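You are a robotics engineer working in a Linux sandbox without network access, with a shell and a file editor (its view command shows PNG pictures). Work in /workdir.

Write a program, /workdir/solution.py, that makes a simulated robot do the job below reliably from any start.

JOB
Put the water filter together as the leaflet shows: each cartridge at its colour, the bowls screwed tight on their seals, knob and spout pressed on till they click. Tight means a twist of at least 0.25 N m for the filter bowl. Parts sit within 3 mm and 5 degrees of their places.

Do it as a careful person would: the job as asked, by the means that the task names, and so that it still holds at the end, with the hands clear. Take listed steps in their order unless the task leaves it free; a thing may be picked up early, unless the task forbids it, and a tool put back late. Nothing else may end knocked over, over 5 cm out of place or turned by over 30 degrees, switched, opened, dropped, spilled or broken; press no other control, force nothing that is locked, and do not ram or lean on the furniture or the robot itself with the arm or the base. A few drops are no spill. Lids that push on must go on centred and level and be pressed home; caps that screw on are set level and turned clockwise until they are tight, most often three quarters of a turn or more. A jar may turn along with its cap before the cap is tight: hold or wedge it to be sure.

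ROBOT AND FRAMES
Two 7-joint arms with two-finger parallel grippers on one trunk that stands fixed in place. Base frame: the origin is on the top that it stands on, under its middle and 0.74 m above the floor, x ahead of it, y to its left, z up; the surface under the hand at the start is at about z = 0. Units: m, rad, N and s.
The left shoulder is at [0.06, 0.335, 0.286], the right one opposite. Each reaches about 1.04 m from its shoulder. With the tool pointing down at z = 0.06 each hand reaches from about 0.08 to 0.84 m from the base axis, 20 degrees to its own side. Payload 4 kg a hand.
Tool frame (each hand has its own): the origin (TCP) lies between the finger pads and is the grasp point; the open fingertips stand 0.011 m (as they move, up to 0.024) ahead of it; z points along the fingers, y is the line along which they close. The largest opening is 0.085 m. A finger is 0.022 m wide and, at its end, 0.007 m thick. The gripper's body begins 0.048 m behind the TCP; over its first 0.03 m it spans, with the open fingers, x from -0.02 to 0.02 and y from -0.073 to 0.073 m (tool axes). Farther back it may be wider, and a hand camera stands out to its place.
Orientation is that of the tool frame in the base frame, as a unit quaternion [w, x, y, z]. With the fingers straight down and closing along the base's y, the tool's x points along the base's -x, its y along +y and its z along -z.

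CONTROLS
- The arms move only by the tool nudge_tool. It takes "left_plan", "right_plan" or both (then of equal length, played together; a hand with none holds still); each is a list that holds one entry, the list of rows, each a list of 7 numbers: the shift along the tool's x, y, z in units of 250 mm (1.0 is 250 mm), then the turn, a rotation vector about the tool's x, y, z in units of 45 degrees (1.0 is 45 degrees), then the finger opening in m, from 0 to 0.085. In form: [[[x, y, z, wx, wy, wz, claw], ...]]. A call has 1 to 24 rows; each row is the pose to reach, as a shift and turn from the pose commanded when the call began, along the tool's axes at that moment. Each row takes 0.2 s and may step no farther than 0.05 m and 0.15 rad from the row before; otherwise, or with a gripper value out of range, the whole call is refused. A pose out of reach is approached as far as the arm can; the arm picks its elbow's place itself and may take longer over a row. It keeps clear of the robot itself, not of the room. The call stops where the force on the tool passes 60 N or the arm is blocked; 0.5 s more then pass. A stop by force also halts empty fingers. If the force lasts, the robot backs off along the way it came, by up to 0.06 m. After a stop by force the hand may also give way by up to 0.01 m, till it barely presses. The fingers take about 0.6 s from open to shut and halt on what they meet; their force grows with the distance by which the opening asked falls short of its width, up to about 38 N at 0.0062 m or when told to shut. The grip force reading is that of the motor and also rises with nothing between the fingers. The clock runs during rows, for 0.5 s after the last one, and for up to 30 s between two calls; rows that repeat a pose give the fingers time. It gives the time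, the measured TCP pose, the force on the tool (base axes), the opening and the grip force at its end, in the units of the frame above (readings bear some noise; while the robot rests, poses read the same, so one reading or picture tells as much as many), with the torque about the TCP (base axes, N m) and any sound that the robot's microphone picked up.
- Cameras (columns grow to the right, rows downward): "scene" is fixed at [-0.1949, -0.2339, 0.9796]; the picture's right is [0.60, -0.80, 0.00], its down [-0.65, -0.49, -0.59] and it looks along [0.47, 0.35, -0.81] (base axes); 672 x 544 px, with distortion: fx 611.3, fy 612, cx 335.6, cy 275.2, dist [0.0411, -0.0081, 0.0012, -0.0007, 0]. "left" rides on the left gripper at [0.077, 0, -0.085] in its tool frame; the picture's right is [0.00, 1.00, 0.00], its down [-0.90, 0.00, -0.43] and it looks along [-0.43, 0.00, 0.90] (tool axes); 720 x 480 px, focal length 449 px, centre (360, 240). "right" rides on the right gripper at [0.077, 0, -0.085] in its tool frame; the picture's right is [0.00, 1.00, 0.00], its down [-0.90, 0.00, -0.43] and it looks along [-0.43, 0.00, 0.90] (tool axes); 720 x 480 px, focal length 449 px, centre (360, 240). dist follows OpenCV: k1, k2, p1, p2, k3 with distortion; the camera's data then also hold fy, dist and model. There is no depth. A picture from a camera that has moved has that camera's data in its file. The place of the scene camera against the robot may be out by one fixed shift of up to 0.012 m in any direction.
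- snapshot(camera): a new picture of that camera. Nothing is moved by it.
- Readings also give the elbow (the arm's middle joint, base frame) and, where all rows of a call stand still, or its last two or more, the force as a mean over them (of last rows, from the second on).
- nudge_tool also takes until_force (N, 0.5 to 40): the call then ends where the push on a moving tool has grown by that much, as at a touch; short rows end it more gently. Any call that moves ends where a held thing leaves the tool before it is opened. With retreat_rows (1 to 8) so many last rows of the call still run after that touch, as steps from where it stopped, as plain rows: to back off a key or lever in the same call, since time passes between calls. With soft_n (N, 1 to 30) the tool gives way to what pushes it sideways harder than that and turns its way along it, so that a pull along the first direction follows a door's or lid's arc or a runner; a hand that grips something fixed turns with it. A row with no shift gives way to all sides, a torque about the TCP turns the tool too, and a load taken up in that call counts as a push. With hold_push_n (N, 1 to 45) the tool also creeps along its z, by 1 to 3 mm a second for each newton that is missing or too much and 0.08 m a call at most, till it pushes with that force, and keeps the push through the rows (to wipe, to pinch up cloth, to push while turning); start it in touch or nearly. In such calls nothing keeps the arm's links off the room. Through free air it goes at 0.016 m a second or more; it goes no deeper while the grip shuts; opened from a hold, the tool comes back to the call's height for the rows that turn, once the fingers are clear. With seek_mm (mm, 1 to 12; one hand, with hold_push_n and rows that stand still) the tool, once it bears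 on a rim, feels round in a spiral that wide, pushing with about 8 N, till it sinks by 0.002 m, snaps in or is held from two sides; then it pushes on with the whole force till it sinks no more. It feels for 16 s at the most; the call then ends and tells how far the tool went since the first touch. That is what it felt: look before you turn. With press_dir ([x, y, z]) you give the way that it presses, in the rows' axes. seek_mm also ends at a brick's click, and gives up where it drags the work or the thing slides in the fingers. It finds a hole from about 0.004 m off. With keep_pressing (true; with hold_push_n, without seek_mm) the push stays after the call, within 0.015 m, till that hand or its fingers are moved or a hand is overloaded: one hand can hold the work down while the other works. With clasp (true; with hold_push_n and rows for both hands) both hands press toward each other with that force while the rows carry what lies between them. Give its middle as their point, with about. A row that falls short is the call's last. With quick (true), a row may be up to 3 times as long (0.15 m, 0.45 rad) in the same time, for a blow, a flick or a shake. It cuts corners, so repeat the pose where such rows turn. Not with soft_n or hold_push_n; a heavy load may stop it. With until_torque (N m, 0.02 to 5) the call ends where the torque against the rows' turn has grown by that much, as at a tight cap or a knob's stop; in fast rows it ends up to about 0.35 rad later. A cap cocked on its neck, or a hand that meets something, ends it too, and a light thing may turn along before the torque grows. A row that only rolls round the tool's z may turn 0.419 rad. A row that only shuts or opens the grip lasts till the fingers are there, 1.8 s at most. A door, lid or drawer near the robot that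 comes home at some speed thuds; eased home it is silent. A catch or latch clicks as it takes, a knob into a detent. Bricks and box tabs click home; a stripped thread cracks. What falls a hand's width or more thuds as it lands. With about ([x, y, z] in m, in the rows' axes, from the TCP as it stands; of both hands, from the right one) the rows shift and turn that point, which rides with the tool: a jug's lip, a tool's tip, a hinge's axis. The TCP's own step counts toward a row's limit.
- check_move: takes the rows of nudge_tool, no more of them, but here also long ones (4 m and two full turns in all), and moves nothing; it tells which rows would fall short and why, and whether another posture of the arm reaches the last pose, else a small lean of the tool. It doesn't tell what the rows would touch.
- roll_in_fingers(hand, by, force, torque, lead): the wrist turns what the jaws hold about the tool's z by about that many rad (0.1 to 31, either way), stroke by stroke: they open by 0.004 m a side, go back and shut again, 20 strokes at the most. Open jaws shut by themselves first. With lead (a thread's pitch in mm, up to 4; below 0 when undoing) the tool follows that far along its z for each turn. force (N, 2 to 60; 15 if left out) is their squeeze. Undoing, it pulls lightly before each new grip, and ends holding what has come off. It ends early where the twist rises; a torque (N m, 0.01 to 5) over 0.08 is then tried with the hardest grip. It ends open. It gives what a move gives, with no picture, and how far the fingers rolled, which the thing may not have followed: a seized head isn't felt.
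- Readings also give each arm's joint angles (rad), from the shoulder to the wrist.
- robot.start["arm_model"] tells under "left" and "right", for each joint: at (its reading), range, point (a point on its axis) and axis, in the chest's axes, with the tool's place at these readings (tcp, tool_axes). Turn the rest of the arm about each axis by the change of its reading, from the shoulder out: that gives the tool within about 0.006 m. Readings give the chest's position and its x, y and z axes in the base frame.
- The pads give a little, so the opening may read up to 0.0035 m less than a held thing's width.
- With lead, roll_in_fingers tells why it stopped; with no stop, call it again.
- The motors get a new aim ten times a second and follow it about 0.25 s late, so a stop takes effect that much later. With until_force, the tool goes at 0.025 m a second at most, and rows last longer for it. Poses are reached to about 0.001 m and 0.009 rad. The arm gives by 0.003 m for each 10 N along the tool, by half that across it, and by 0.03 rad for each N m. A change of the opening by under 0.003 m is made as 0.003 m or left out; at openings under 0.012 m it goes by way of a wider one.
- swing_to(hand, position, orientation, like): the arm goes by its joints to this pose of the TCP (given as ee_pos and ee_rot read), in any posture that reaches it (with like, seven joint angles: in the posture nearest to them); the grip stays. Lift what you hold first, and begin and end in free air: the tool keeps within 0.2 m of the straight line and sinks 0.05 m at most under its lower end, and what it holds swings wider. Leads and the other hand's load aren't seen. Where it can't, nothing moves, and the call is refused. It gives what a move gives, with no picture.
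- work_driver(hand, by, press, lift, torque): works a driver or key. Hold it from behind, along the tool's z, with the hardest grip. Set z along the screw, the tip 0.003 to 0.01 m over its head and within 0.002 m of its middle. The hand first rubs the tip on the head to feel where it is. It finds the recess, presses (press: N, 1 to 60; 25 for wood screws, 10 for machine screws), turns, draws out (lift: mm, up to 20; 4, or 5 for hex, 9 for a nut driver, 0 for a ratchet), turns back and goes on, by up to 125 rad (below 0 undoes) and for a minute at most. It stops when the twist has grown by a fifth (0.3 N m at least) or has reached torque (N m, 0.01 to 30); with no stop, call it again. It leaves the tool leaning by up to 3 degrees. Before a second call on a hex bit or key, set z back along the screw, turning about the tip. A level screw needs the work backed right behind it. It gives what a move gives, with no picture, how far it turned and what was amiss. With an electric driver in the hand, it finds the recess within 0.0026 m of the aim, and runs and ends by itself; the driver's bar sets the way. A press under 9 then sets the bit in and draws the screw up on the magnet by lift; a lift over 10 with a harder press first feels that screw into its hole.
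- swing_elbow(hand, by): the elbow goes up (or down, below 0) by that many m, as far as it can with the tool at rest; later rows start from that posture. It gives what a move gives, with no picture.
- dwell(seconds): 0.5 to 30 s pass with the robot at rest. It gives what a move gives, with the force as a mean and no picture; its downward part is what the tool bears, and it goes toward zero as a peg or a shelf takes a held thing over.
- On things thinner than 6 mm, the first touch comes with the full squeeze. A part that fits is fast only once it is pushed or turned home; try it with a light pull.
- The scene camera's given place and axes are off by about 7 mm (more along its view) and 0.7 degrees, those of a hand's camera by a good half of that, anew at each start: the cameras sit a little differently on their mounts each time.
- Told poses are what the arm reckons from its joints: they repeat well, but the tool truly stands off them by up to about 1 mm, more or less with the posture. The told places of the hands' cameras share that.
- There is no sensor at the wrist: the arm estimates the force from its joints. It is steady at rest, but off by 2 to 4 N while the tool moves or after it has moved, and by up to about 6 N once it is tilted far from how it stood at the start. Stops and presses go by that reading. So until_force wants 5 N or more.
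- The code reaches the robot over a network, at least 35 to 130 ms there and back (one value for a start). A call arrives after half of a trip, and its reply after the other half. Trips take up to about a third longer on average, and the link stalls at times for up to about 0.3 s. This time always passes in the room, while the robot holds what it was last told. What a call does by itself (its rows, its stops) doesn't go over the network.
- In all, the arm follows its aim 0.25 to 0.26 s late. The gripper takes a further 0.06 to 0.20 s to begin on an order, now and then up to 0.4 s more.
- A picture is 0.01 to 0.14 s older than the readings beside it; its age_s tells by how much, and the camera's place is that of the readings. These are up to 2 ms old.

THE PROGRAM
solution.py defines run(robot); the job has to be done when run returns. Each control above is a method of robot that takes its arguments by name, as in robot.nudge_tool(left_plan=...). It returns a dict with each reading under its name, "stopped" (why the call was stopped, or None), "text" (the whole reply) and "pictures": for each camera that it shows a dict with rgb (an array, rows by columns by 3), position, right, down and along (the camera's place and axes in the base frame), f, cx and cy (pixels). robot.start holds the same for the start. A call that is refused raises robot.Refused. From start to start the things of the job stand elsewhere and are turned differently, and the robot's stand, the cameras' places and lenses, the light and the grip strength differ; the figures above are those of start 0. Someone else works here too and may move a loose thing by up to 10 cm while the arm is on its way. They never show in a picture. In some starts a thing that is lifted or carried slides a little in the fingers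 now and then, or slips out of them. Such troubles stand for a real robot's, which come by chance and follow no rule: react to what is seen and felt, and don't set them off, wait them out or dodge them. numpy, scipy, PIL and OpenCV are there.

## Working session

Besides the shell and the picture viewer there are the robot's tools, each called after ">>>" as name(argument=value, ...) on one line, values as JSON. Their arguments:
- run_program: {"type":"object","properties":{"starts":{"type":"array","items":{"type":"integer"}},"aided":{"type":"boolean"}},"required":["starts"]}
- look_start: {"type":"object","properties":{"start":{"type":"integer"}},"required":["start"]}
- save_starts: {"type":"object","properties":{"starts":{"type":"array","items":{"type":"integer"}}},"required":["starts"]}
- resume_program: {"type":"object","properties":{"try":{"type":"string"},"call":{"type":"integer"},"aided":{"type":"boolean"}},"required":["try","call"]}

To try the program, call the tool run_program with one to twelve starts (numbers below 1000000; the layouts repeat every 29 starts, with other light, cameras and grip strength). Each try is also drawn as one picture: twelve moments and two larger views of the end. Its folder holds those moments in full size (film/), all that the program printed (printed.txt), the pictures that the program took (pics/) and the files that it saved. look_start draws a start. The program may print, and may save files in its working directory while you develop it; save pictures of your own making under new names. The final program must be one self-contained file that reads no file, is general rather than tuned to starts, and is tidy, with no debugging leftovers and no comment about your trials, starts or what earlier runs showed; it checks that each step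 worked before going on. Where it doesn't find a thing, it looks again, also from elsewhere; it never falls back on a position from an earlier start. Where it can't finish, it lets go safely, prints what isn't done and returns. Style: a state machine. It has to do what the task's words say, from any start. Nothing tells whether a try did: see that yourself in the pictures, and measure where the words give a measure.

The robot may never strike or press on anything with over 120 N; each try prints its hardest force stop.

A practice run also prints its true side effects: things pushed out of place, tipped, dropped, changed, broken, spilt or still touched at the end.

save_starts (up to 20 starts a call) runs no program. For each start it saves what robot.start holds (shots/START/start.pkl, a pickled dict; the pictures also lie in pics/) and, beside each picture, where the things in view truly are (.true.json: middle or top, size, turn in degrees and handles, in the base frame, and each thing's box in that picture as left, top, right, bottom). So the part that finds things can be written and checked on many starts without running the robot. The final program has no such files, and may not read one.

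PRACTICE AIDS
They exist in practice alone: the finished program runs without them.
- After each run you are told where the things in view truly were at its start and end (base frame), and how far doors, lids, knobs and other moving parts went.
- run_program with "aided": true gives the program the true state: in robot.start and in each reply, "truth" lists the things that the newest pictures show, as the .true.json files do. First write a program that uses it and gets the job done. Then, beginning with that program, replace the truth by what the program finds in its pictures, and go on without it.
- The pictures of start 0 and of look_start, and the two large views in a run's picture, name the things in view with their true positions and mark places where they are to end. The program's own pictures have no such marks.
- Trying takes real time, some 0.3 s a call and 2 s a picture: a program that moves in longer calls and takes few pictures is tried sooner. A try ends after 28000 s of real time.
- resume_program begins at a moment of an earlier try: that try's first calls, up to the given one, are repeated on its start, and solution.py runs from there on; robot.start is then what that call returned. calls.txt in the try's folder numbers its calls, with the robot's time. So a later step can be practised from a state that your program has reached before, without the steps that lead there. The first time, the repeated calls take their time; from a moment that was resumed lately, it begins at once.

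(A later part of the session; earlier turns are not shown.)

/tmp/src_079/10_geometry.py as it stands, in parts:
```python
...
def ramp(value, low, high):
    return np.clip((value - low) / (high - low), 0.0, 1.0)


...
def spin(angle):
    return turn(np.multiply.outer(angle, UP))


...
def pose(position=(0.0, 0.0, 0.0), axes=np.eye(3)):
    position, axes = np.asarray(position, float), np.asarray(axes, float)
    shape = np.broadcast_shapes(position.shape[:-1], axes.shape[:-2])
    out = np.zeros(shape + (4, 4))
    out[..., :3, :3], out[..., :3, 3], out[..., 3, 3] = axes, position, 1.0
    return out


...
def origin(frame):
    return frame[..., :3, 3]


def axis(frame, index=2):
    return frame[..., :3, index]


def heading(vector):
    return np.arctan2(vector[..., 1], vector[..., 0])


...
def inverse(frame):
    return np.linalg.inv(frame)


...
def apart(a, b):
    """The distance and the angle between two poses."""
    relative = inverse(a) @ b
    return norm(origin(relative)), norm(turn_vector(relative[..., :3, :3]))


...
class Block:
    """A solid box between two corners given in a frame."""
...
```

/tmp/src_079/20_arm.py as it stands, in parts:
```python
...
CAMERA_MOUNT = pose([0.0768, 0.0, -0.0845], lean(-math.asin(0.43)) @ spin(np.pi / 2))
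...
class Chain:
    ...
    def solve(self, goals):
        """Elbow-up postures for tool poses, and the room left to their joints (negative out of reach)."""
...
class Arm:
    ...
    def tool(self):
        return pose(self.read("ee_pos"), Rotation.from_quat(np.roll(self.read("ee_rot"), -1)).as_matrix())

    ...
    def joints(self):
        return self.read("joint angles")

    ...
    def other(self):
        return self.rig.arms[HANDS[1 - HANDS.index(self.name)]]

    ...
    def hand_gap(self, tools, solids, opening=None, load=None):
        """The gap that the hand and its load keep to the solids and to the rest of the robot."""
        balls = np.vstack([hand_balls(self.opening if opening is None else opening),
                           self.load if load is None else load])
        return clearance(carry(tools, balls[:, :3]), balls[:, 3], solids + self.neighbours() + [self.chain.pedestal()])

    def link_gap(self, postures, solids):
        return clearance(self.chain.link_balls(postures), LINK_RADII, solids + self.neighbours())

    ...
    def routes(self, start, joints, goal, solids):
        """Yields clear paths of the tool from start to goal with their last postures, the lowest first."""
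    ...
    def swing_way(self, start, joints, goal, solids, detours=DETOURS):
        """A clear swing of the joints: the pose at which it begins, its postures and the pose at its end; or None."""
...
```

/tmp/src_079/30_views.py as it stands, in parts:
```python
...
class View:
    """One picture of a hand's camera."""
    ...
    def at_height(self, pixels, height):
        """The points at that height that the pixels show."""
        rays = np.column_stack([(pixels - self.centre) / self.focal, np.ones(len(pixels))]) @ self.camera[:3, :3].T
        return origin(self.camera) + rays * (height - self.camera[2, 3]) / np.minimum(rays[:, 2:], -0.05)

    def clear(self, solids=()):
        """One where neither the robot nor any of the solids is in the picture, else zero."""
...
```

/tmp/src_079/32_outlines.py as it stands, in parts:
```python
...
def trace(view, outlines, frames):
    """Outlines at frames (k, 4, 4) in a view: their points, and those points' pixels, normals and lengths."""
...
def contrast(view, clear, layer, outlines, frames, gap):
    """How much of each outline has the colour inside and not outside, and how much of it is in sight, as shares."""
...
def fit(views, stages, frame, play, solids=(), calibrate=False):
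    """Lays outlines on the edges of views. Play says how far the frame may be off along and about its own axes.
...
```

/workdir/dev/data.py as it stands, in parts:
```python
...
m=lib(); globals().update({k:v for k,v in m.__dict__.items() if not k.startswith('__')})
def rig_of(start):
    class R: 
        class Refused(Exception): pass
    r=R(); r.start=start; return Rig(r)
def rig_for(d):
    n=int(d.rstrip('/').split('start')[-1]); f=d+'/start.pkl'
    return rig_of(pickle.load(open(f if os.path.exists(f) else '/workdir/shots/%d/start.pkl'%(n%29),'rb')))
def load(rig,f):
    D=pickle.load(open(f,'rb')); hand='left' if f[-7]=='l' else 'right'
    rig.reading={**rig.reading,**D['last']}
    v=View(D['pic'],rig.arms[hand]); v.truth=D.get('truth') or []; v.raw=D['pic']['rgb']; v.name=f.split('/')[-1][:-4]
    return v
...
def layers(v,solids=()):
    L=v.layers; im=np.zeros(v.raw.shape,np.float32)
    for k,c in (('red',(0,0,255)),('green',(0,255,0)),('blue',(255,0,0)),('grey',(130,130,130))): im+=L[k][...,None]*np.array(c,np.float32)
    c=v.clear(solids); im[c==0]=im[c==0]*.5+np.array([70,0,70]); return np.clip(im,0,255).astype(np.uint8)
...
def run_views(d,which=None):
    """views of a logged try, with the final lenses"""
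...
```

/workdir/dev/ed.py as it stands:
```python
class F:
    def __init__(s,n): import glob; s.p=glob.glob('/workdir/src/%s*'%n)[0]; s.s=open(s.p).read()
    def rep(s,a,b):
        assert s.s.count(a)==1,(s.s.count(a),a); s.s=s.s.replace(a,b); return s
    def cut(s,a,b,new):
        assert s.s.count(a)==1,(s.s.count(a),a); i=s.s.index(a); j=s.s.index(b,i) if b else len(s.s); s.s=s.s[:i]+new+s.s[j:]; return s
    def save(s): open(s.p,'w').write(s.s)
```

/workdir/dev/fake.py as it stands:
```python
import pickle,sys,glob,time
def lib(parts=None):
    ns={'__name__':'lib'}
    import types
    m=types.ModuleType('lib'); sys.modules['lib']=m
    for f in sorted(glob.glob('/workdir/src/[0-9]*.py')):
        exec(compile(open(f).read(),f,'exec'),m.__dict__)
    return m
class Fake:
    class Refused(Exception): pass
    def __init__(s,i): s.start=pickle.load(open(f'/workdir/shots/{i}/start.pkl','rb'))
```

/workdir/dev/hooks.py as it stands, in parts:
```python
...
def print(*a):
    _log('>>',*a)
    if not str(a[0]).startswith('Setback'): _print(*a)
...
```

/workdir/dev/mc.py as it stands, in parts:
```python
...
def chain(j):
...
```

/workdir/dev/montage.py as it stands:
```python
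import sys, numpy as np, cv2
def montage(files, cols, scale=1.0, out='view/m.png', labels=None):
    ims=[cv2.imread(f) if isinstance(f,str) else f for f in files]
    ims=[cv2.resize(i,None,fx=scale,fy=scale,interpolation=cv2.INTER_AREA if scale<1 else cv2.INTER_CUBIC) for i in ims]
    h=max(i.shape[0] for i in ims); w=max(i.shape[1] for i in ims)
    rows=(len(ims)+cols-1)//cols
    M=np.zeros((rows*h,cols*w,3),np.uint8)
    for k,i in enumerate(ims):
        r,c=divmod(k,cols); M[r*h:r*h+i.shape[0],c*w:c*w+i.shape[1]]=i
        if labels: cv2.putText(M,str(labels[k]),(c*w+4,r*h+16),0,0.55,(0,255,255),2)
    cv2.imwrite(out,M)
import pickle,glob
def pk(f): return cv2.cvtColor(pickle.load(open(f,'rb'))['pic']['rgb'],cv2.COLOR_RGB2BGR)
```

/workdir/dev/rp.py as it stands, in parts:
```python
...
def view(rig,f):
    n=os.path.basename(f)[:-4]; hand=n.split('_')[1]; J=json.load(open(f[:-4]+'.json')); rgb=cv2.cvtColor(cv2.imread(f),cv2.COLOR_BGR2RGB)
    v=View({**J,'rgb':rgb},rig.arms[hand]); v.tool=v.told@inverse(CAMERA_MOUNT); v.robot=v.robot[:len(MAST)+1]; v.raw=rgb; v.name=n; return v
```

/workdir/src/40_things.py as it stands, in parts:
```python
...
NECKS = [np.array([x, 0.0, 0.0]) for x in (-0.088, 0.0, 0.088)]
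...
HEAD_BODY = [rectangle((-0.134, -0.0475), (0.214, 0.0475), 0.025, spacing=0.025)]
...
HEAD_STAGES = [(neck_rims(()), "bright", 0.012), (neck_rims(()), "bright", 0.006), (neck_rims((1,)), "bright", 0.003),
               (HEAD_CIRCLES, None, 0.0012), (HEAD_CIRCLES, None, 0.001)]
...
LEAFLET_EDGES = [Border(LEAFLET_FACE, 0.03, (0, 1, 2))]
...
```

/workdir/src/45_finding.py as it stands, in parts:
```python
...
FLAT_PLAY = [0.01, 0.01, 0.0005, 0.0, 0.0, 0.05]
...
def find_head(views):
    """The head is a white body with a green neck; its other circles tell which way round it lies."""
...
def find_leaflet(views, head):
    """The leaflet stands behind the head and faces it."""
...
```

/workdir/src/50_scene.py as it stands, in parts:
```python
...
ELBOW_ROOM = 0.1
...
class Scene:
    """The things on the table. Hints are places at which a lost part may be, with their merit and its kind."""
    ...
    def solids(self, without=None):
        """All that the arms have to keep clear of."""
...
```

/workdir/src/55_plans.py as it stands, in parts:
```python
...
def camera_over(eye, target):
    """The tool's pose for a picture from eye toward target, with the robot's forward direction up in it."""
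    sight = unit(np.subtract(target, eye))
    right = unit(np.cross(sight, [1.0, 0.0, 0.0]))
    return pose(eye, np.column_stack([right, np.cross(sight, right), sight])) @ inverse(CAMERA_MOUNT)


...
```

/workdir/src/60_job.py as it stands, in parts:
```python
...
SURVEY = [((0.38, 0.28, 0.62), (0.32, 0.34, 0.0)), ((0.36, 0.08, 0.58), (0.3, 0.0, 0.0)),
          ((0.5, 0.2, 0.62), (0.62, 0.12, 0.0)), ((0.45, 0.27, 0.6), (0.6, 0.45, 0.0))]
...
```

View /workdir/view/m2.png

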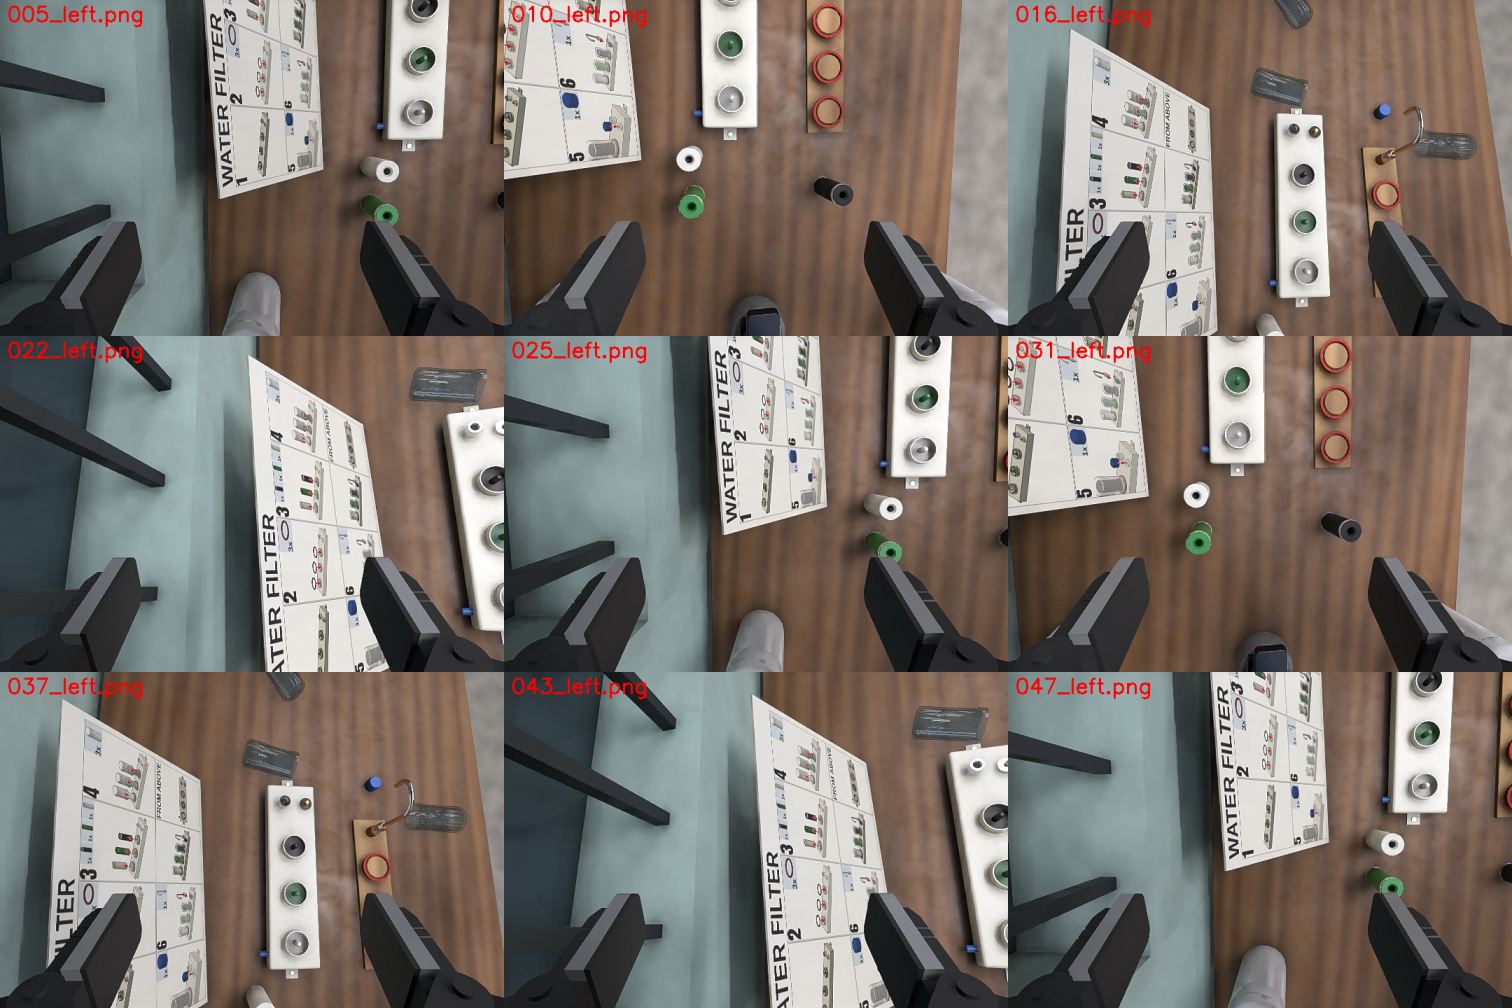

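View /workdir/view/m.png

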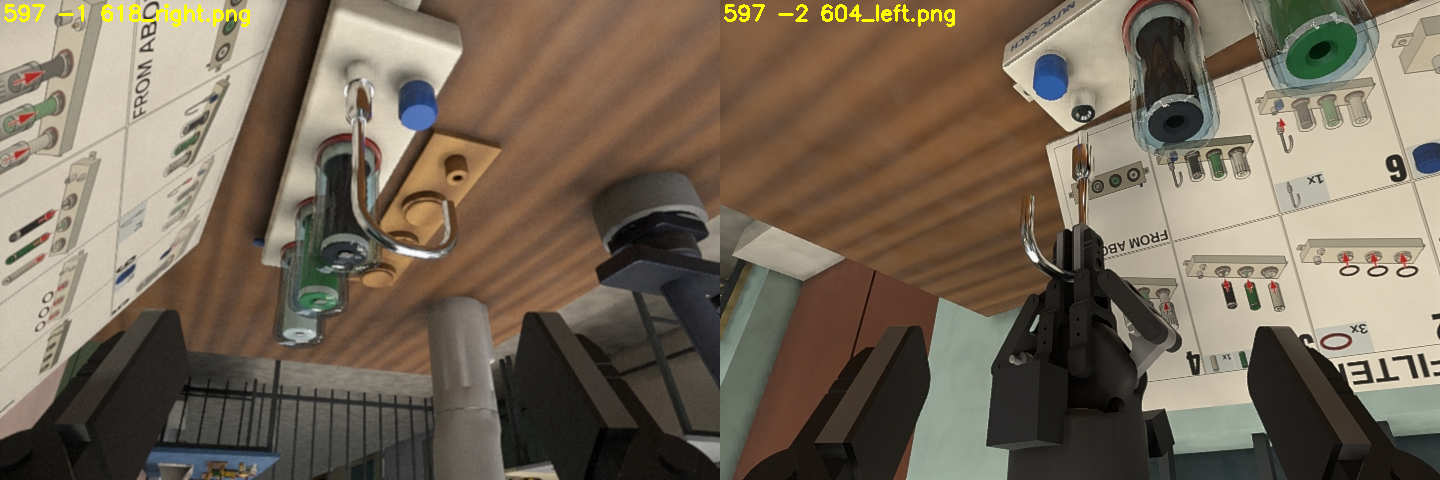

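```bash
cd /workdir; for d in runs/*_start{16,509,538,567,480,451}; do [ -d $d ] && echo $d $(ls $d/pics | grep png | grep -v ^000 | head -7 | tr '\n' ' ') $(cat $d/printed.txt | grep -c survey); done; ls runs/091_start596/pics | grep right.png | head -3; cat runs/091_start596/pics/005_left.json; cd dev; cat > sv1.py <<'E'
from data import *
import json
def plain_views(d,n=None):
    d=glob.glob('/workdir/runs/'+d+'*')[0]; r=rig_for(d)
    fs=sorted([f for f in glob.glob(d+'/pics/*.png') if not os.path.basename(f).startswith('000_')],key=lambda f:int(os.path.basename(f).split('_')[0]))[:n]
    for f in fs:
        j=json.load(open(f[:-3]+'json')); hand='left' if 'left' in os.path.basename(f) else 'right'; rgb=cv2.cvtColor(cv2.imread(f),cv2.COLOR_BGR2RGB)
        yield r,hand,j,rgb,f
if __name__=='__main__':
    for r,hand,j,rgb,f in plain_views('091_start596',1): print(j.keys())
E
python sv1.py
```

```text
runs/033_start16 0
runs/066_start509 005_right.png 011_left.png 016_right.png 023_left.png 026_left.png 034_right.png 037_right.png 0
runs/072_start538 005_right.png 010_left.png 020_right.png 027_left.png 030_left.png 038_right.png 041_right.png 0
runs/086_start567 005_right.png 010_left.png 019_right.png 027_left.png 030_left.png 037_right.png 041_right.png 0
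runs/063_start480 005_right.png 010_left.png 016_right.png 022_left.png 026_left.png 033_right.png 037_right.png 0
runs/064_start480 005_right.png 010_left.png 016_right.png 022_left.png 026_left.png 033_right.png 037_right.png 0
runs/065_start480 005_right.png 010_left.png 016_right.png 023_left.png 027_left.png 035_right.png 038_right.png 0
runs/060_start451 005_right.png 010_left.png 016_right.png 022_left.png 025_left.png 032_right.png 036_right.png 0
000_right.png
1026_right.png
518_right.png
{"position": [0.3815, 0.2783, 0.6197], "right": [-0.005, -0.9952, -0.0983], "down": [-0.9951, -0.0047, 0.0982], "along": [-0.0982, 0.0983, -0.9903], "f": 448.7, "cx": 360.0, "cy": 240.0, "age_s": 0.025}dict_keys(['position', 'right', 'down', 'along', 'f', 'cx', 'cy', 'age_s'])cat: runs/033_start16/printed.txt: No such file or directory
```

>>> save_starts(starts=[596])

```text
shots/596: start.pkl, pics/000_scene.true.json, pics/000_right.true.json, pics/000_left.true.json
```

```bash
cd /workdir; sed -n 140,350p src/20_arm.py
```

```text
    def __init__(self, rig, name):
        start = rig.reading
        self.rig, self.name = rig, name
        self.chain = Chain(start["arm_model"][name], pose(start["chest position"], np.array(start["chest axes"]).T))
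        self.opening = FULL_OPENING
        self.load = NO_LOAD
        self.lens = pose()
        self.parked = False

    def read(self, quantity):
        return np.array(self.rig.reading[f"{self.name}_{quantity}"], float)

    @property
    def tool(self):
        return pose(self.read("ee_pos"), Rotation.from_quat(np.roll(self.read("ee_rot"), -1)).as_matrix())

    @property
    def joints(self):
        return self.read("joint angles")

    @property
    def width(self):
        return float(self.read("grip_width"))

    @property
    def other(self):
        return self.rig.arms[HANDS[1 - HANDS.index(self.name)]]

    def rows(self, poses):
        relative = inverse(self.tool) @ poses
        twists = turn_vector(relative[:, :3, :3])
        for i in range(1, len(twists)):
            around = twists[i] - 2 * np.pi * unit(twists[i])
            if norm(around - twists[i - 1]) < norm(twists[i] - twists[i - 1]):
                twists[i] = around
        table = np.column_stack([origin(relative) / 0.25, twists / (np.pi / 4), np.full(len(poses), self.opening)])
        return {f"{self.name}_plan": [table.tolist()]}

    def command(self, control, **arguments):
        try:
            reply = getattr(self.rig.robot, control)(**arguments)
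        except self.rig.robot.Refused as refusal:
            raise Refusal(f"{control} was refused: {refusal}") from None
        if "left_ee_pos" in reply:
            self.rig.reading = reply
        self.rig.clicks += any(sound in str(reply.get("heard")) for sound in ("snap", "click"))
        if len(self.load) and "left the tool" in str(reply.get("stopped")):
            self.load = NO_LOAD
            raise Slip(f"the part slipped out of the {self.name} hand")
        return reply

    def snapshot(self):
        return View(self.command("snapshot", camera=self.name)["pictures"][self.name], self)

    def nudge(self, poses, **options):
        return self.command("nudge_tool", **self.rows(poses), **options)

    def grip(self, opening):
        self.opening = float(np.clip(opening, 0.0, FULL_OPENING))
        self.nudge(self.tool[None])

    def push(self, force, **options):
        """Creeps straight down until it pushes with that force."""
        self.nudge(np.tile(self.tool, (5, 1, 1)), hold_push_n=force, press_dir=(-self.tool[2, :3]).tolist(), **options)

    def play(self, path, step=0.045, twist=0.135, **options):
        """Goes along a path in even rows; returns the reply of the last call."""
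        path = np.concatenate([self.tool[None], path])
        lengths, angles = apart(path[:-1], path[1:])
        clock = np.append(0.0, np.cumsum(np.maximum(np.maximum(lengths / step, angles / twist), 1e-6)))
        count = math.ceil(clock[-1])
        where = np.interp(np.arange(1, count + 1) * clock[-1] / count, clock, np.arange(len(path)))
        index = np.minimum(where.astype(int), len(path) - 2)
        poses = between(path[index], path[index + 1], where - index)
        for chunk in np.array_split(poses, math.ceil(count / 22)):
            reply = self.nudge(chunk, **options)
            if reply["stopped"] or "out of reach" in reply["text"]:
                break
        return reply

    def slide(self, goal, step=0.03, **options):
        return self.play(goal[None], step, 0.1, **options)

    def glide(self, goal):
        """Goes straight to a pose in free air, unless it is there."""
        distance, angle = apart(self.tool, goal)
        if distance > 0.003 or angle > 0.015:
            self.arrive(self.slide(goal, 0.04), goal, 0.012)

    def settle(self, goal):
        """Goes straight to a pose and takes up what is left over."""
        for _ in range(3):
            self.arrive(self.slide(goal), goal, 0.012)
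            distance, angle = apart(self.tool, goal)
            if distance < 0.0006 and angle < 0.006:
                break

    def feel(self, goal, force=6):
        """Goes slowly toward a pose until it touches something; returns how far short of the pose it ends.

        The force reading wavers in motion, so a stop counts as a touch only if the hand then gets no farther.
        """
        short = np.inf
        for _ in range(3):
            reply = self.slide(goal, 0.004, until_force=force)
            if not reply["stopped"]:
                self.arrive(reply, goal)
            before, short = short, float(apart(self.tool, goal)[0])
            if not reply["stopped"] or short > before - 0.0015:
                break
        return short

    def arrive(self, reply, goal, slack=0.006):
        if reply["stopped"]:
            raise Setback(f"the {self.name} hand was stopped: {reply['stopped']}")
        distance, angle = apart(self.tool, goal)
        if distance > slack or angle > 0.03 + 3 * slack:
            raise Setback(f"the {self.name} hand fell short by {distance:.3f} m and {angle:.2f} rad")

    def neighbours(self):
        """The mast, and the room that the other arm takes when it is parked."""
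        other = self.other
        return MAST + (other.chain.solids(other.joints) if other.parked else [other.chain.column()])

    def hand_gap(self, tools, solids, opening=None, load=None):
        """The gap that the hand and its load keep to the solids and to the rest of the robot."""
        balls = np.vstack([hand_balls(self.opening if opening is None else opening),
                           self.load if load is None else load])
        return clearance(carry(tools, balls[:, :3]), balls[:, 3], solids + self.neighbours() + [self.chain.pedestal()])

    def link_gap(self, postures, solids):
        return clearance(self.chain.link_balls(postures), LINK_RADII, solids + self.neighbours())

    def passable(self, path):
        """Whether the robot itself expects to get along the path."""
        picks = np.unique(np.linspace(0, len(path) - 1, 22).round().astype(int))
        return "fall short" not in self.command("check_move", **self.rows(path[picks]))["text"]

    def feasible(self, joints, paths, solids):
        """The postures along paths (k, n, 4, 4) from a posture, and which of them the arm can take."""
        postures, short = self.chain.follow(joints, paths)
        good = (short < 0.002) & (self.chain.room(postures) > min(0.04, np.min(self.chain.room(joints)) - 0.02))
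        good &= self.link_gap(postures, solids) > min(0.005, np.min(self.link_gap(joints, solids)) - 0.002)
        good[:, 1:] &= np.abs(np.diff(postures, axis=1)).max(axis=2) < 0.6
        return postures, good

    def routes(self, start, joints, goal, solids):
        """Yields clear paths of the tool from start to goal with their last postures, the lowest first."""
        clock = np.linspace(0.0, 1.0, 36)
        hump = np.clip(np.minimum(clock, 1 - clock) / 0.2, 0.0, 1.0)
        progress = np.array([np.clip((clock - a) / (1 - a - b), 0.0, 1.0)
                             for a, b in ((0, 0), (0.2, 0), (0, 0.2), (0.2, 0.2))])
        flat = np.concatenate([self.chain.arcs(start, goal, long_roll, progress) for long_roll in (0, 1)])
        ends = self.hand_gap(np.stack([start, goal]), solids) - 0.002
        away = [norm(origin(flat) - origin(end)) for end in (start, goal)]
        for climb in (0.0, 0.03, 0.06, 0.1, 0.15, 0.21, 0.28, 0.36):
            rise = hump * np.maximum(min(start[2, 3], goal[2, 3]) + climb - flat[..., 2, 3], 0.0)
            if climb and not rise.any():
                continue
            paths = raised(flat, rise)
            needed = np.minimum(0.022, np.minimum(*(end + 0.15 * np.maximum(far, rise - 0.08)
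                                                    for end, far in zip(ends, away))))
            paths = paths[(self.hand_gap(paths, solids) >= needed).all(axis=1)]
            if len(paths):
                postures, good = self.feasible(joints, paths, solids)
                effort = np.abs(np.diff(postures, axis=1)).sum(axis=(1, 2))
                for k in sorted(np.flatnonzero(good.all(axis=1)), key=lambda k: effort[k])[:2]:
                    yield paths[k], postures[k, -1]

    def exits(self, tool, joints, solids):
        """Straight ways from a pose out into free air: the poses and postures at their ends, and their costs."""
        inward = unit((self.chain.shoulder - origin(tool)) * [1, 1, 0])
        ways = unit([UP, -axis(tool), UP - 0.9 * axis(tool), UP + inward, UP - inward])
        lengths = np.array([0.0, 0.02, 0.04, 0.07, 0.1, 0.14, 0.18, 0.23, 0.28])
        tools = shifted(tool, ways[:, None] * lengths[:, None])
        postures, good = self.feasible(joints, tools, solids)
        gaps = self.hand_gap(tools, solids)
        good = np.logical_and.accumulate(good & (gaps > min(gaps[0, 0], 0.01) - 0.002), axis=1) & (gaps > 0.03)
        good[1:, 0] = False
        return tools[good], postures[good], (lengths + 0.05 * np.arange(len(ways))[:, None])[good]

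    def swing_way(self, start, joints, goal, solids, detours=DETOURS):
        """A clear swing of the joints: the pose at which it begins, its postures and the pose at its end; or None."""
        upright, room = self.chain.solve(goal[None])
        outs, firsts, out_costs = self.exits(start, joints, solids)
        ins, lasts, in_costs = self.exits(goal, upright[0], solids)
        pairs, chance = np.argsort(out_costs[:, None] + in_costs, axis=None), np.random.default_rng(0)
        for number, detour in enumerate(detours if room[0] > 0 and len(pairs) else ()):
            i, j = divmod(pairs[np.sort(chance.integers(len(pairs), size=30))] if number else pairs[:20], len(ins))
            vias = (firsts[i] + lasts[j]) / 2 + detour * chance.normal(size=(len(i), 7))
            postures = np.hstack([np.linspace(a, b, 16, axis=1) for a, b in ((firsts[i], vias), (vias, lasts[j]))])
            tools = self.chain.forward(postures.reshape(-1, 7))[0].reshape(len(i), -1, 4, 4)
            clear = (self.hand_gap(tools, solids) > 0.028) & (self.link_gap(postures, solids) > 0.012)
            for k in np.flatnonzero(clear.all(axis=1) & (self.chain.room(vias) > 0.05)):
                return outs[i[k]], [vias[k], lasts[j[k]]][not detour:], ins[j[k]]
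        return None

    def has_way(self, start, goal, solids):
        """Whether the arm, standing upright at start, would get to the goal."""
        joints = self.chain.solve(start[None])[0][0]
        return bool(self.swing_way(start, joints, goal, solids) or next(self.routes(start, joints, goal, solids), None))

    def swing(self, posture):
        """Goes by the joints, in legs short enough to keep to the even way between the two postures."""
        legs = np.linspace(self.joints, posture, math.ceil(np.abs(posture - self.joints)[:6].max()) + 1)[1:]
        for joints, tool in zip(legs, self.chain.forward(legs)[0]):
            turning = np.roll(Rotation.from_matrix(tool[:3, :3]).as_quat(), 1)
            self.arrive(self.command("swing_to", hand=self.name, position=origin(tool).tolist(),
                                     orientation=turning.tolist(), like=joints.tolist()), tool, 0.02)
```

```bash
cd /workdir/dev; cat > sv2.py <<'E'
from data import *
import json
from sv1 import plain_views
for n in (596,16):
    st=pickle.load(open('/workdir/shots/%d/start.pkl'%n,'rb')); r=rig_of(st); s=Scene(r); so=s.solids()
    print(n,'walls',len(so)-1)
    for a in r.arms.values():
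        side=[1,np.sign(a.chain.shoulder[1]),1]; S=so+a.other.chain.solids(a.other.joints)
        print(' ',a.name,origin(a.tool).round(3),a.joints.round(2),'shoulder',a.chain.shoulder.round(3),'hand',[round(float(a.hand_gap(a.tool,[q])),3) for q in so],'link',[round(float(a.link_gap(a.joints,[q])),3) for q in so])
        for stop in SURVEY:
            g=camera_over(*(np.array(stop)*side)); up,room=a.chain.solve(g[None])
            print('     goal hand',round(float(a.hand_gap(g,S)),3),'link',[round(float(a.link_gap(up[0],[q])),3) for q in so],'routes',len(list(itertools.islice(a.routes(a.tool,a.joints,g,S),2))),'swing',a.swing_way(a.tool,a.joints,g,S) is not None)
E
python sv2.py; grep -n "" ../runs/091_start596/calls.txt | sed -n '405,450p' | cut -d: -f2 | tr '\n' ';'
```

```text
596 walls 3
  left [0.452 0.088 0.314] [ 0.3   0.39 -0.38  1.37  0.14  1.4   2.46] shoulder [0.06  0.33  0.286] hand [0.023, 0.06, 0.06, 0.06] link [0.048, 0.06, 0.052, 0.06]
     goal hand 0.06 link [0.06, 0.06, -0.009, 0.06] routes 2 swing True
     goal hand 0.06 link [0.06, 0.06, 0.002, 0.06] routes 2 swing True
     goal hand 0.06 link [0.06, 0.06, 0.014, 0.06] routes 2 swing True
     goal hand 0.06 link [0.06, 0.06, -0.015, 0.06] routes 2 swing True
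  right [ 0.512 -0.349  0.298] [ 0.64  0.5   1.1   1.48 -0.45  1.44 -2.67] shoulder [ 0.06  -0.33   0.286] hand [0.007, 0.06, 0.06, 0.006] link [0.042, 0.06, 0.06, 0.027]
     goal hand 0.06 link [0.06, 0.06, 0.06, -0.009] routes 0 swing False
     goal hand 0.03 link [0.06, 0.06, 0.06, 0.002] routes 0 swing False
     goal hand 0.06 link [0.06, 0.06, 0.06, 0.014] routes 0 swing False
     goal hand 0.06 link [0.06, 0.06, 0.06, -0.014] routes 0 swing False
16 walls 2
  left [0.44  0.132 0.323] [ 0.16  0.32 -0.44  1.45  0.14  1.4   2.53] shoulder [0.06  0.33  0.286] hand [0.032, 0.06, 0.06] link [0.051, 0.06, 0.045]
     goal hand 0.06 link [0.06, 0.06, -0.009] routes 2 swing True
     goal hand 0.06 link [0.06, 0.06, 0.002] routes 2 swing True
     goal hand 0.06 link [0.06, 0.06, 0.014] routes 2 swing True
     goal hand 0.06 link [0.06, 0.06, -0.015] routes 2 swing True
  right [ 0.474 -0.264  0.344] [-0.63  0.59 -1.4   1.41  0.58  1.61  2.43] shoulder [ 0.06  -0.33   0.286] hand [0.053, 0.06, 0.06] link [0.039, 0.06, 0.06]
     goal hand 0.06 link [0.06, 0.06, 0.06] routes 2 swing True
     goal hand 0.06 link [0.06, 0.06, 0.06] routes 2 swing True
     goal hand 0.06 link [0.06, 0.06, 0.06] routes 2 swing True
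     goal hand 0.06 link [0.06, 0.06, 0.06] routes 2 swing True
405 584.2 s snapshot;406 584.4 s check_move;407 585.3 s nudge_tool;408 588.2 s check_move;409 590.2 s nudge_tool;410 590.3 s snapshot;411 592.7 s check_move;412 594.7 s nudge_tool;413 597.8 s check_move;414 599.5 s nudge_tool;415 599.6 s snapshot;416 602.7 s check_move;417 604.5 s nudge_tool;418 608.8 s check_move;419 610.0 s nudge_tool;420 610.1 s snapshot;421 613.9 s check_move;422 615.2 s nudge_tool;423 615.3 s snapshot;424 615.5 s check_move;425 616.3 s nudge_tool;426 620.5 s check_move;427 622.3 s nudge_tool;428 622.4 s snapshot;429 625.7 s check_move;430 627.7 s nudge_tool;431 631.2 s check_move;432 632.9 s nudge_tool;433 633.0 s snapshot;434 635.8 s check_move;435 637.4 s nudge_tool;436 641.1 s check_move;437 642.5 s nudge_tool;438 642.6 s snapshot;439 646.6 s check_move;440 647.8 s nudge_tool;441 648.0 s snapshot;442 648.2 s check_move;443 649.1 s nudge_tool;444 652.8 s check_move;445 654.8 s nudge_tool;446 654.9 s snapshot;447 657.9 s check_move;448 659.7 s nudge_tool;449 663.0 s check_move;450 665.4 s nudge_tool;
```

```bash
cd /workdir/dev; cat > sv3.py <<'E'
from data import *
from sv1 import plain_views
st=pickle.load(open('/workdir/shots/596/start.pkl','rb'))
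def views_of(d,n,st):
    r=rig_of(st); V=[]
    for _,hand,j,rgb,f in plain_views(d,n):
        cam=pose(j['position'],Rotation.from_matrix(np.array([j[k] for k in('right','down','along')]).T).as_matrix()); tool=cam@inverse(CAMERA_MOUNT)
        r.reading={**r.reading,hand+'_ee_pos':origin(tool),hand+'_ee_rot':np.roll(Rotation.from_matrix(tool[:3,:3]).as_quat(),1)}
        v=View({**j,'rgb':rgb},r.arms[hand]); v.raw=rgb; V.append(v)
    return V
if __name__=='__main__':
    V=views_of('091_start596',4,st)
    for k in range(1,5):
        h=find_head(V[:k]); print(k,None if h is None else (origin(h).round(3),np.degrees(heading(axis(h,0))).round()), h is not None and find_leaflet(V[:k],h))
    L=pose([0.523,0.31,0],spin(np.radians(3)))
    for v in V: print(contrast(v,v.clear(),'grey',LEAFLET_EDGES,L[None],0.012))
    ims=[layers(v) for v in V]
    for im,v in zip(ims,V): _,px,_,l=trace(v,LEAFLET_EDGES,L[None]); [cv2.circle(im,tuple(int(a) for a in q),3,(0,255,255),-1) for q in px[0][l[0]>0]]
    cv2.imwrite('../view/m.png',np.vstack([np.hstack(ims[:2]),np.hstack(ims[2:])]))
E
python sv3.py; cat > sv4.py <<'E'
from data import *
from multiprocessing import Pool
def job(f):
    st=pickle.load(open(f,'rb'))
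    if 'arm_model' not in st or st.get('clock',0)>0.5: return None
    r=rig_of(st); s=Scene(r); so=s.solids(); out=[]
    for a in r.arms.values():
        side=[1,np.sign(a.chain.shoulder[1]),1]; S=so+a.other.chain.solids(a.other.joints); ok=[]
        for stop in SURVEY:
            g=camera_over(*(np.array(stop)*side)); ok.append(int(next(a.routes(a.tool,a.joints,g,S),None) is not None or a.swing_way(a.tool,a.joints,g,S) is not None))
        out.append((a.name,ok,origin(a.tool).round(2).tolist(),[round(float(a.hand_gap(a.tool,[q])),3) for q in so],[round(float(a.link_gap(a.joints,[q])),3) for q in so]))
    return f,out
if __name__=='__main__':
    F={int(f.split('/')[-2].split('start')[-1]):f for f in sorted(glob.glob('/workdir/runs/*/start.pkl'))+glob.glob('/workdir/shots/*/start.pkl')}
    with Pool(4) as P: R=[r for r in P.map(job,list(F.values())) if r]
    print(len(R))
    for f,out in R:
        for o in out:
            if not o[1][0]: print(f[9:-10],*o)
    P=np.array([o[2] for f,out in R for o in out]); print(P.min(0),P.max(0))
E
time python sv4.py
```

```text
1 None False
2 None False
3 None False
4 None False
(array([0.4471986]), array([0.48968184]))
(array([0.3888337]), array([0.3888337]))
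(array([0.50945436]), array([0.70078668]))
(array([0.32894749]), array([0.52438381]))
226
runs/036_start195 left [0, 0, 1, 0] [0.5, 0.37, 0.3] [0.013, 0.06, -0.01, 0.06] [0.049, 0.06, 0.01, 0.06]
runs/039_start217 left [0, 0, 0, 0] [0.5, 0.37, 0.29] [-0.003, 0.06, -0.013, 0.06] [0.042, 0.06, 0.007, 0.06]
runs/040_start243 left [0, 0, 0, 0] [0.49, 0.34, 0.37] [0.06, 0.06, 0.011, 0.06] [0.048, 0.06, 0.032, 0.06]
runs/059_start441 left [0, 0, 0, 0] [0.47, 0.36, 0.36] [0.06, 0.06, -0.005, 0.06] [0.048, 0.06, 0.015, 0.06]
runs/086_start569 left [0, 0, 0, 0] [0.46, 0.36, 0.36] [0.06, 0.06, -0.002, 0.06] [0.05, 0.06, 0.02, 0.06]
runs/087_start572 left [0, 0, 0, 0] [0.47, 0.35, 0.29] [-0.004, 0.06, 0.003, 0.06] [0.046, 0.06, 0.023, 0.06]
runs/090_start584 right [0, 0, 0, 0] [0.47, -0.35, 0.29] [0.003, 0.06, 0.06, 0.003] [0.046, 0.06, 0.06, 0.024]
shots/5 left [0, 0, 0, 0] [0.48, 0.34, 0.26] [-0.028, 0.06, 0.01, 0.06] [0.043, 0.06, 0.03, 0.06]
shots/301 left [0, 0, 0, 0] [0.5, 0.34, 0.31] [0.017, 0.06, 0.019, 0.06] [0.044, 0.06, 0.039, 0.06]
shots/11 left [0, 0, 0, 0] [0.5, 0.36, 0.28] [-0.009, 0.06, -0.004, 0.06] [0.042, 0.06, 0.016, 0.06]
shots/596 right [0, 0, 0, 0] [0.51, -0.35, 0.3] [0.007, 0.06, 0.06, 0.006] [0.042, 0.06, 0.06, 0.027]
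[ 0.33 -0.64  0.24] [0.55 0.63 0.37]
real	0m51.471s
user	1m39.979s
sys	0m0.659s
```

View /workdir/view/m.png

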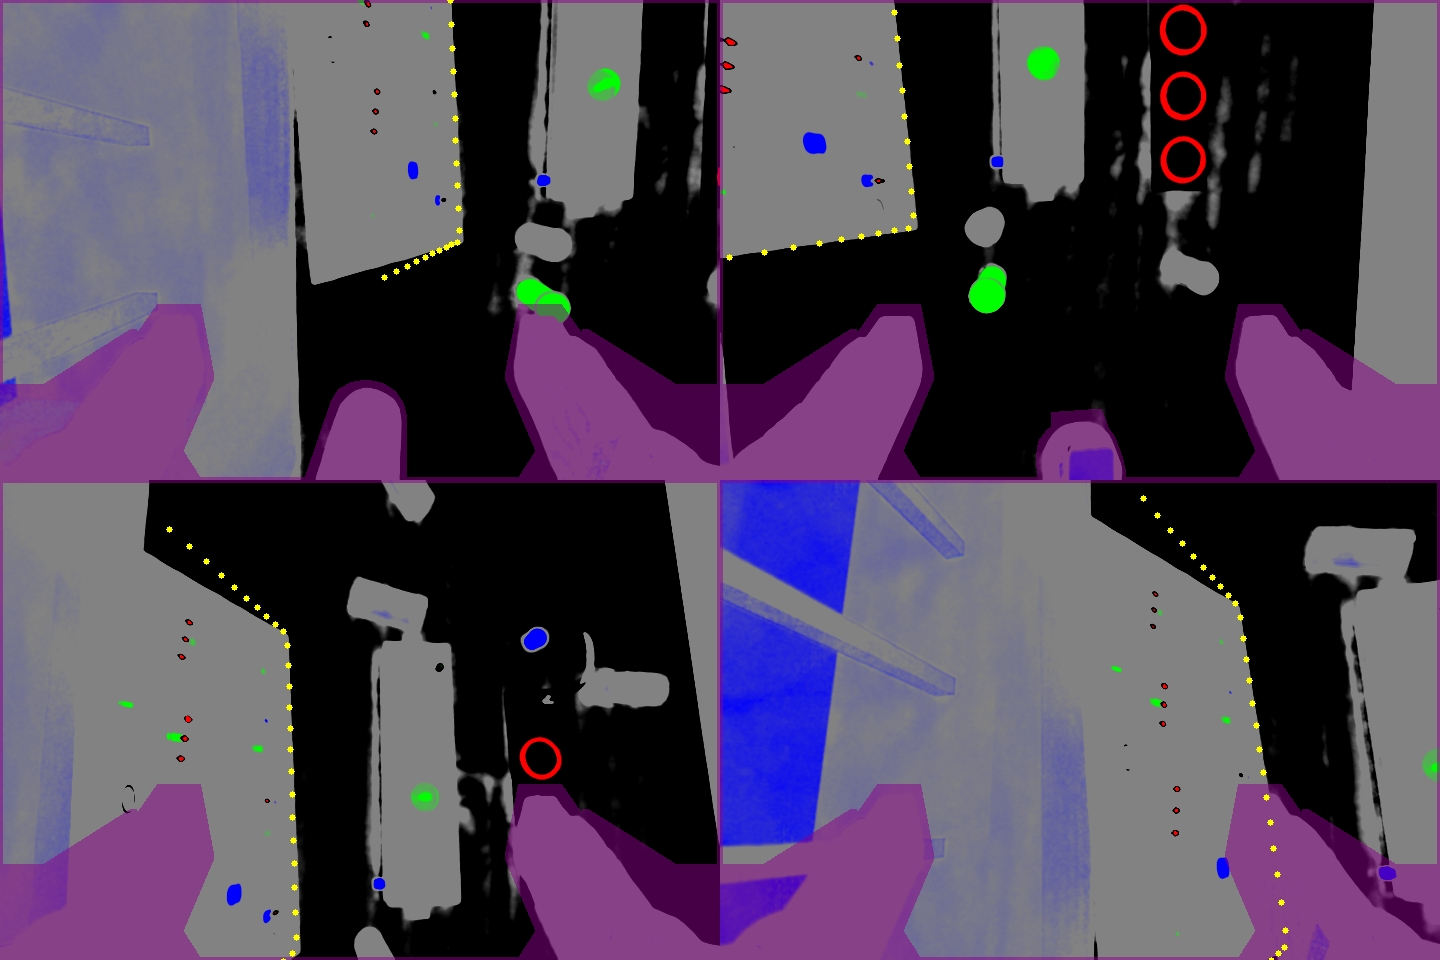

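```bash
cd /workdir/dev; cat > sv5.py <<'E'
from data import *
from sv3 import views_of
from multiprocessing import Pool
def cands(view,layer):
    found=[]
    green = (view.layers["green"] * view.clear() > 0.5).astype(np.uint8)
    _, _, stats, centres = cv2.connectedComponentsWithStats(green)
    spots = view.at_height(centres[1:][stats[1:, cv2.CC_STAT_AREA] > 100], 0.042) * [1, 1, 0]
    if not len(spots): return found
    necks = pose(spots[:, None, None], spin(np.arange(90)[:, None] * np.pi / 45))
    frames = (necks @ pose(-np.array(NECKS))).reshape(-1, 4, 4)
    match, shown = contrast(view, view.clear(), layer, HEAD_BODY, frames, 0.014)
    for frame in frames[np.argsort(-match)[:8]][np.sort(-match)[:8] < -0.3]:
        frame, share = fit([view], HEAD_STAGES, frame, FLAT_PLAY)
        c=contrast(view, view.clear(), layer, HEAD_BODY, frame[None], 0.014)
        found.append((share * c[0][0], share,c[1][0],frame))
    return found
def job(d):
    if d=='596': V=views_of('091_start596',4,pickle.load(open('/workdir/shots/596/start.pkl','rb'))); H=pose([0.51,0.045,0])
    else:
        M=pickle.load(open('/workdir/runs/'+d+'/meta.pkl','rb'))
        if not M[-1]['heads'] or M[0]['state']!='survey': return None
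        H=list(M[-1]['heads'].values())[0]; V=list(run_views(d,lambda x:x['state']=='survey'))
        for a in V[0].arm.rig.arms.values(): a.lens=pose()
    out={}
    for v in V:
        v.layers['white']=v.layers['grey']*ramp(v.light,0.0,0.4)
        v.layers['white2']=v.layers['grey']*ramp(v.light,-0.3,0.1)
    for layer in ('grey','white','white2'):
        T,Fa=[],[]
        for v in V:
            C=cands(v,layer); ok=lambda f:apart(f,H)[0]<0.025 and apart(f,H)[1]<0.15
            T.append(max([c[0] for c in C if ok(c[3])],default=0)); Fa.append(max([c[0] for c in C if not ok(c[3])],default=0))
        out[layer]=(np.array(T),np.array(Fa))
    return d,out
if __name__=='__main__':
    D={d.split('start')[-1]:d for d in [f.split('/')[-2] for f in sorted(glob.glob('/workdir/runs/0[5-9]*/meta.pkl'))]}
    with Pool(4) as P: R=[r for r in P.map(job,['596']+list(D.values())) if r]
    print(len(R)); print(R[0]); pickle.dump(R,open('/tmp/sv5.pkl','wb'))
    for layer in ('grey','white','white2'):
        t=np.array([r[1][layer][0].max() for r in R]); f=np.array([r[1][layer][1].max() for r in R])
        print(layer,'true low',np.sort(t)[:8].round(2),'median %.2f'%np.median(t),'false high',np.sort(f)[::-1][:8].round(2),'margin low',np.sort(t-f)[:6].round(2))
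E
time python sv5.py
```

```text
88
('596', {'grey': (array([0.36413736, 0.42087647, 0.47803794, 0.        ]), array([0.29088361, 0.31777917, 0.31051665, 0.        ])), 'white': (array([0.54249009, 0.51426699, 0.8771241 , 0.        ]), array([0.39203453, 0.34518408, 0.59699742, 0.        ])), 'white2': (array([0.52350797, 0.47133623, 0.84552427, 0.        ]), array([0.39325028, 0.33838306, 0.56899887, 0.        ]))})
grey true low [0.48 0.52 0.53 0.54 0.56 0.57 0.59 0.59] median 0.83 false high [0.59 0.59 0.59 0.58 0.58 0.57 0.57 0.56] margin low [0.09 0.14 0.16 0.16 0.18 0.19]
white true low [0.52 0.52 0.53 0.57 0.6  0.61 0.62 0.63] median 0.84 false high [0.61 0.61 0.6  0.6  0.6  0.59 0.59 0.59] margin low [0.12 0.14 0.14 0.17 0.18 0.19]
white2 true low [0.52 0.53 0.53 0.57 0.6  0.6  0.62 0.63] median 0.84 false high [0.6  0.6  0.6  0.6  0.6  0.59 0.59 0.58] margin low [0.13 0.14 0.15 0.16 0.19 0.19]
real	0m56.276s
user	1m45.416s
sys	0m2.221s
```

```bash
cd /workdir/dev; cat ../runs/0[3-9]*/log.txt ../runs/0[3-9]*/printed.txt 2>/dev/null | grep -h "Setback in \(survey\|take_stock\|look_closer\)\|leaves out" | sed 's/^ *[0-9.]* >> //' | sort | uniq -c; python - <<'E'
from ed import F
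F('30').rep('''    layers["bright"] =''','''    layers["pale"] = layers["grey"] * ramp(light, -0.3, 0.1)
    layers["bright"] =''').save()
F('45').rep('match, shown = contrast(view, view.clear(), "grey", HEAD_BODY, frames, 0.014)','match, shown = contrast(view, view.clear(), "pale", HEAD_BODY, frames, 0.014)').rep('share * contrast(view, view.clear(), "grey", HEAD_BODY','share * contrast(view, view.clear(), "pale", HEAD_BODY').save()
F('50').rep('''            wall for wall in walls if all(min(arm.hand_gap(arm.tool, [wall]), arm.link_gap(arm.joints, [wall])) > -0.015
                                          for arm in arms)]''','''            wall for wall in walls
            if all(arm.hand_gap(arm.tool, [wall]) > 0.03 and arm.link_gap(arm.joints, [wall]) > -0.015 for arm in arms)]''').save()
E
time python sv4.py
```

```text
     24 Setback in survey: the head and the leaflet were not both found.
      1 Setback in survey: the left hand was stopped: stopped in row 13 (left hand): the arm was blocked (upper arm on something outside); the commanded pose is now the measured one.
     57 Setback in survey: the left hand was stopped: stopped in row 2 (left hand): the arm was blocked (upper arm on something outside); the commanded pose is now the measured one.
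     11 Setback in survey: the right hand was stopped: stopped in row 1 (right hand): the arm was blocked (upper arm on something outside); the commanded pose is now the measured one.
      1 Setback in survey: the right hand was stopped: stopped in row 12 (right hand): the arm was blocked (upper arm on something outside); the commanded pose is now the measured one.
      1 Setback in survey: the right hand was stopped: stopped in row 14 (right hand): the arm was blocked (upper arm on something outside); the commanded pose is now the measured one.
     44 Setback in survey: the right hand was stopped: stopped in row 2 (right hand): the arm was blocked (upper arm on something outside); the commanded pose is now the measured one.
      3 Setback in take_stock: the left camera can't be brought to see the head.
      2 Setback in take_stock: the right camera can't be brought to see the head.
     12 The left hand leaves out a look at the head: the right arm finds no way to a resting place.
      8 The right hand leaves out a look at the head: the left arm finds no way to a resting place.
226
[ 0.33 -0.64  0.24] [0.55 0.63 0.37]
real	0m58.182s
user	1m52.075s
sys	0m1.128s
```

```bash
cd /workdir/dev; grep -l "upper arm on something outside" ../runs/*/log.txt ../runs/*/printed.txt | cut -d/ -f3 | sort -u | tr '\n' ' '; echo; grep -l "can't be brought to see the head" ../runs/*/log.txt ../runs/*/printed.txt | cut -d/ -f3 | sort -u| tr '\n' ' '; echo; cat > sv6.py <<'E'
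from data import *
F={int(f.split('/')[-2].split('start')[-1]):f for f in sorted(glob.glob('/workdir/runs/*/start.pkl'))+glob.glob('/workdir/shots/*/start.pkl')}
import collections; C=collections.defaultdict(list)
for n,f in sorted(F.items()):
    st=pickle.load(open(f,'rb'))
    if 'arm_model' not in st or st.get('clock',0)>0.5: continue
    r=rig_of(st); beside=max(a.chain.shoulder[1] for a in r.arms.values())+ELBOW_ROOM
    for a,b in (('left',np.pi/2),('right',-np.pi/2)):
        w=Block(pose(axes=spin(b)),[beside,-1,0],[beside+.5,1,1.2]); A=r.arms[a]
        C[n%29,a].append((round(float(A.hand_gap(A.tool,[w])),3),round(float(A.link_gap(A.joints,[w])),3)))
for k in ((16,'left'),(20,'right'),(16,'right'),(20,'left')): print(k,sorted(C[k]))
E
python sv6.py
```

```text
032_start161 032_start165 
032_start161 032_start165 
(16, 'left') [(0.06, 0.029), (0.06, 0.032), (0.06, 0.041), (0.06, 0.043), (0.06, 0.043), (0.06, 0.045), (0.06, 0.045), (0.06, 0.046), (0.06, 0.048), (0.06, 0.052), (0.06, 0.053), (0.06, 0.053)]
(20, 'right') [(0.06, 0.001), (0.06, 0.009), (0.06, 0.015), (0.06, 0.021), (0.06, 0.024), (0.06, 0.035), (0.06, 0.036), (0.06, 0.039), (0.06, 0.044)]
(16, 'right') [(0.006, 0.027), (0.046, -0.171), (0.046, -0.147), (0.048, -0.154), (0.053, -0.13), (0.055, -0.165), (0.06, -0.137), (0.06, -0.118), (0.06, -0.114), (0.06, -0.113), (0.06, -0.108), (0.06, -0.053)]
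(20, 'left') [(0.056, -0.159), (0.06, -0.127), (0.06, -0.081), (0.06, -0.068), (0.06, -0.062), (0.06, -0.043), (0.06, -0.037), (0.06, -0.017), (0.06, 0.022)]
```

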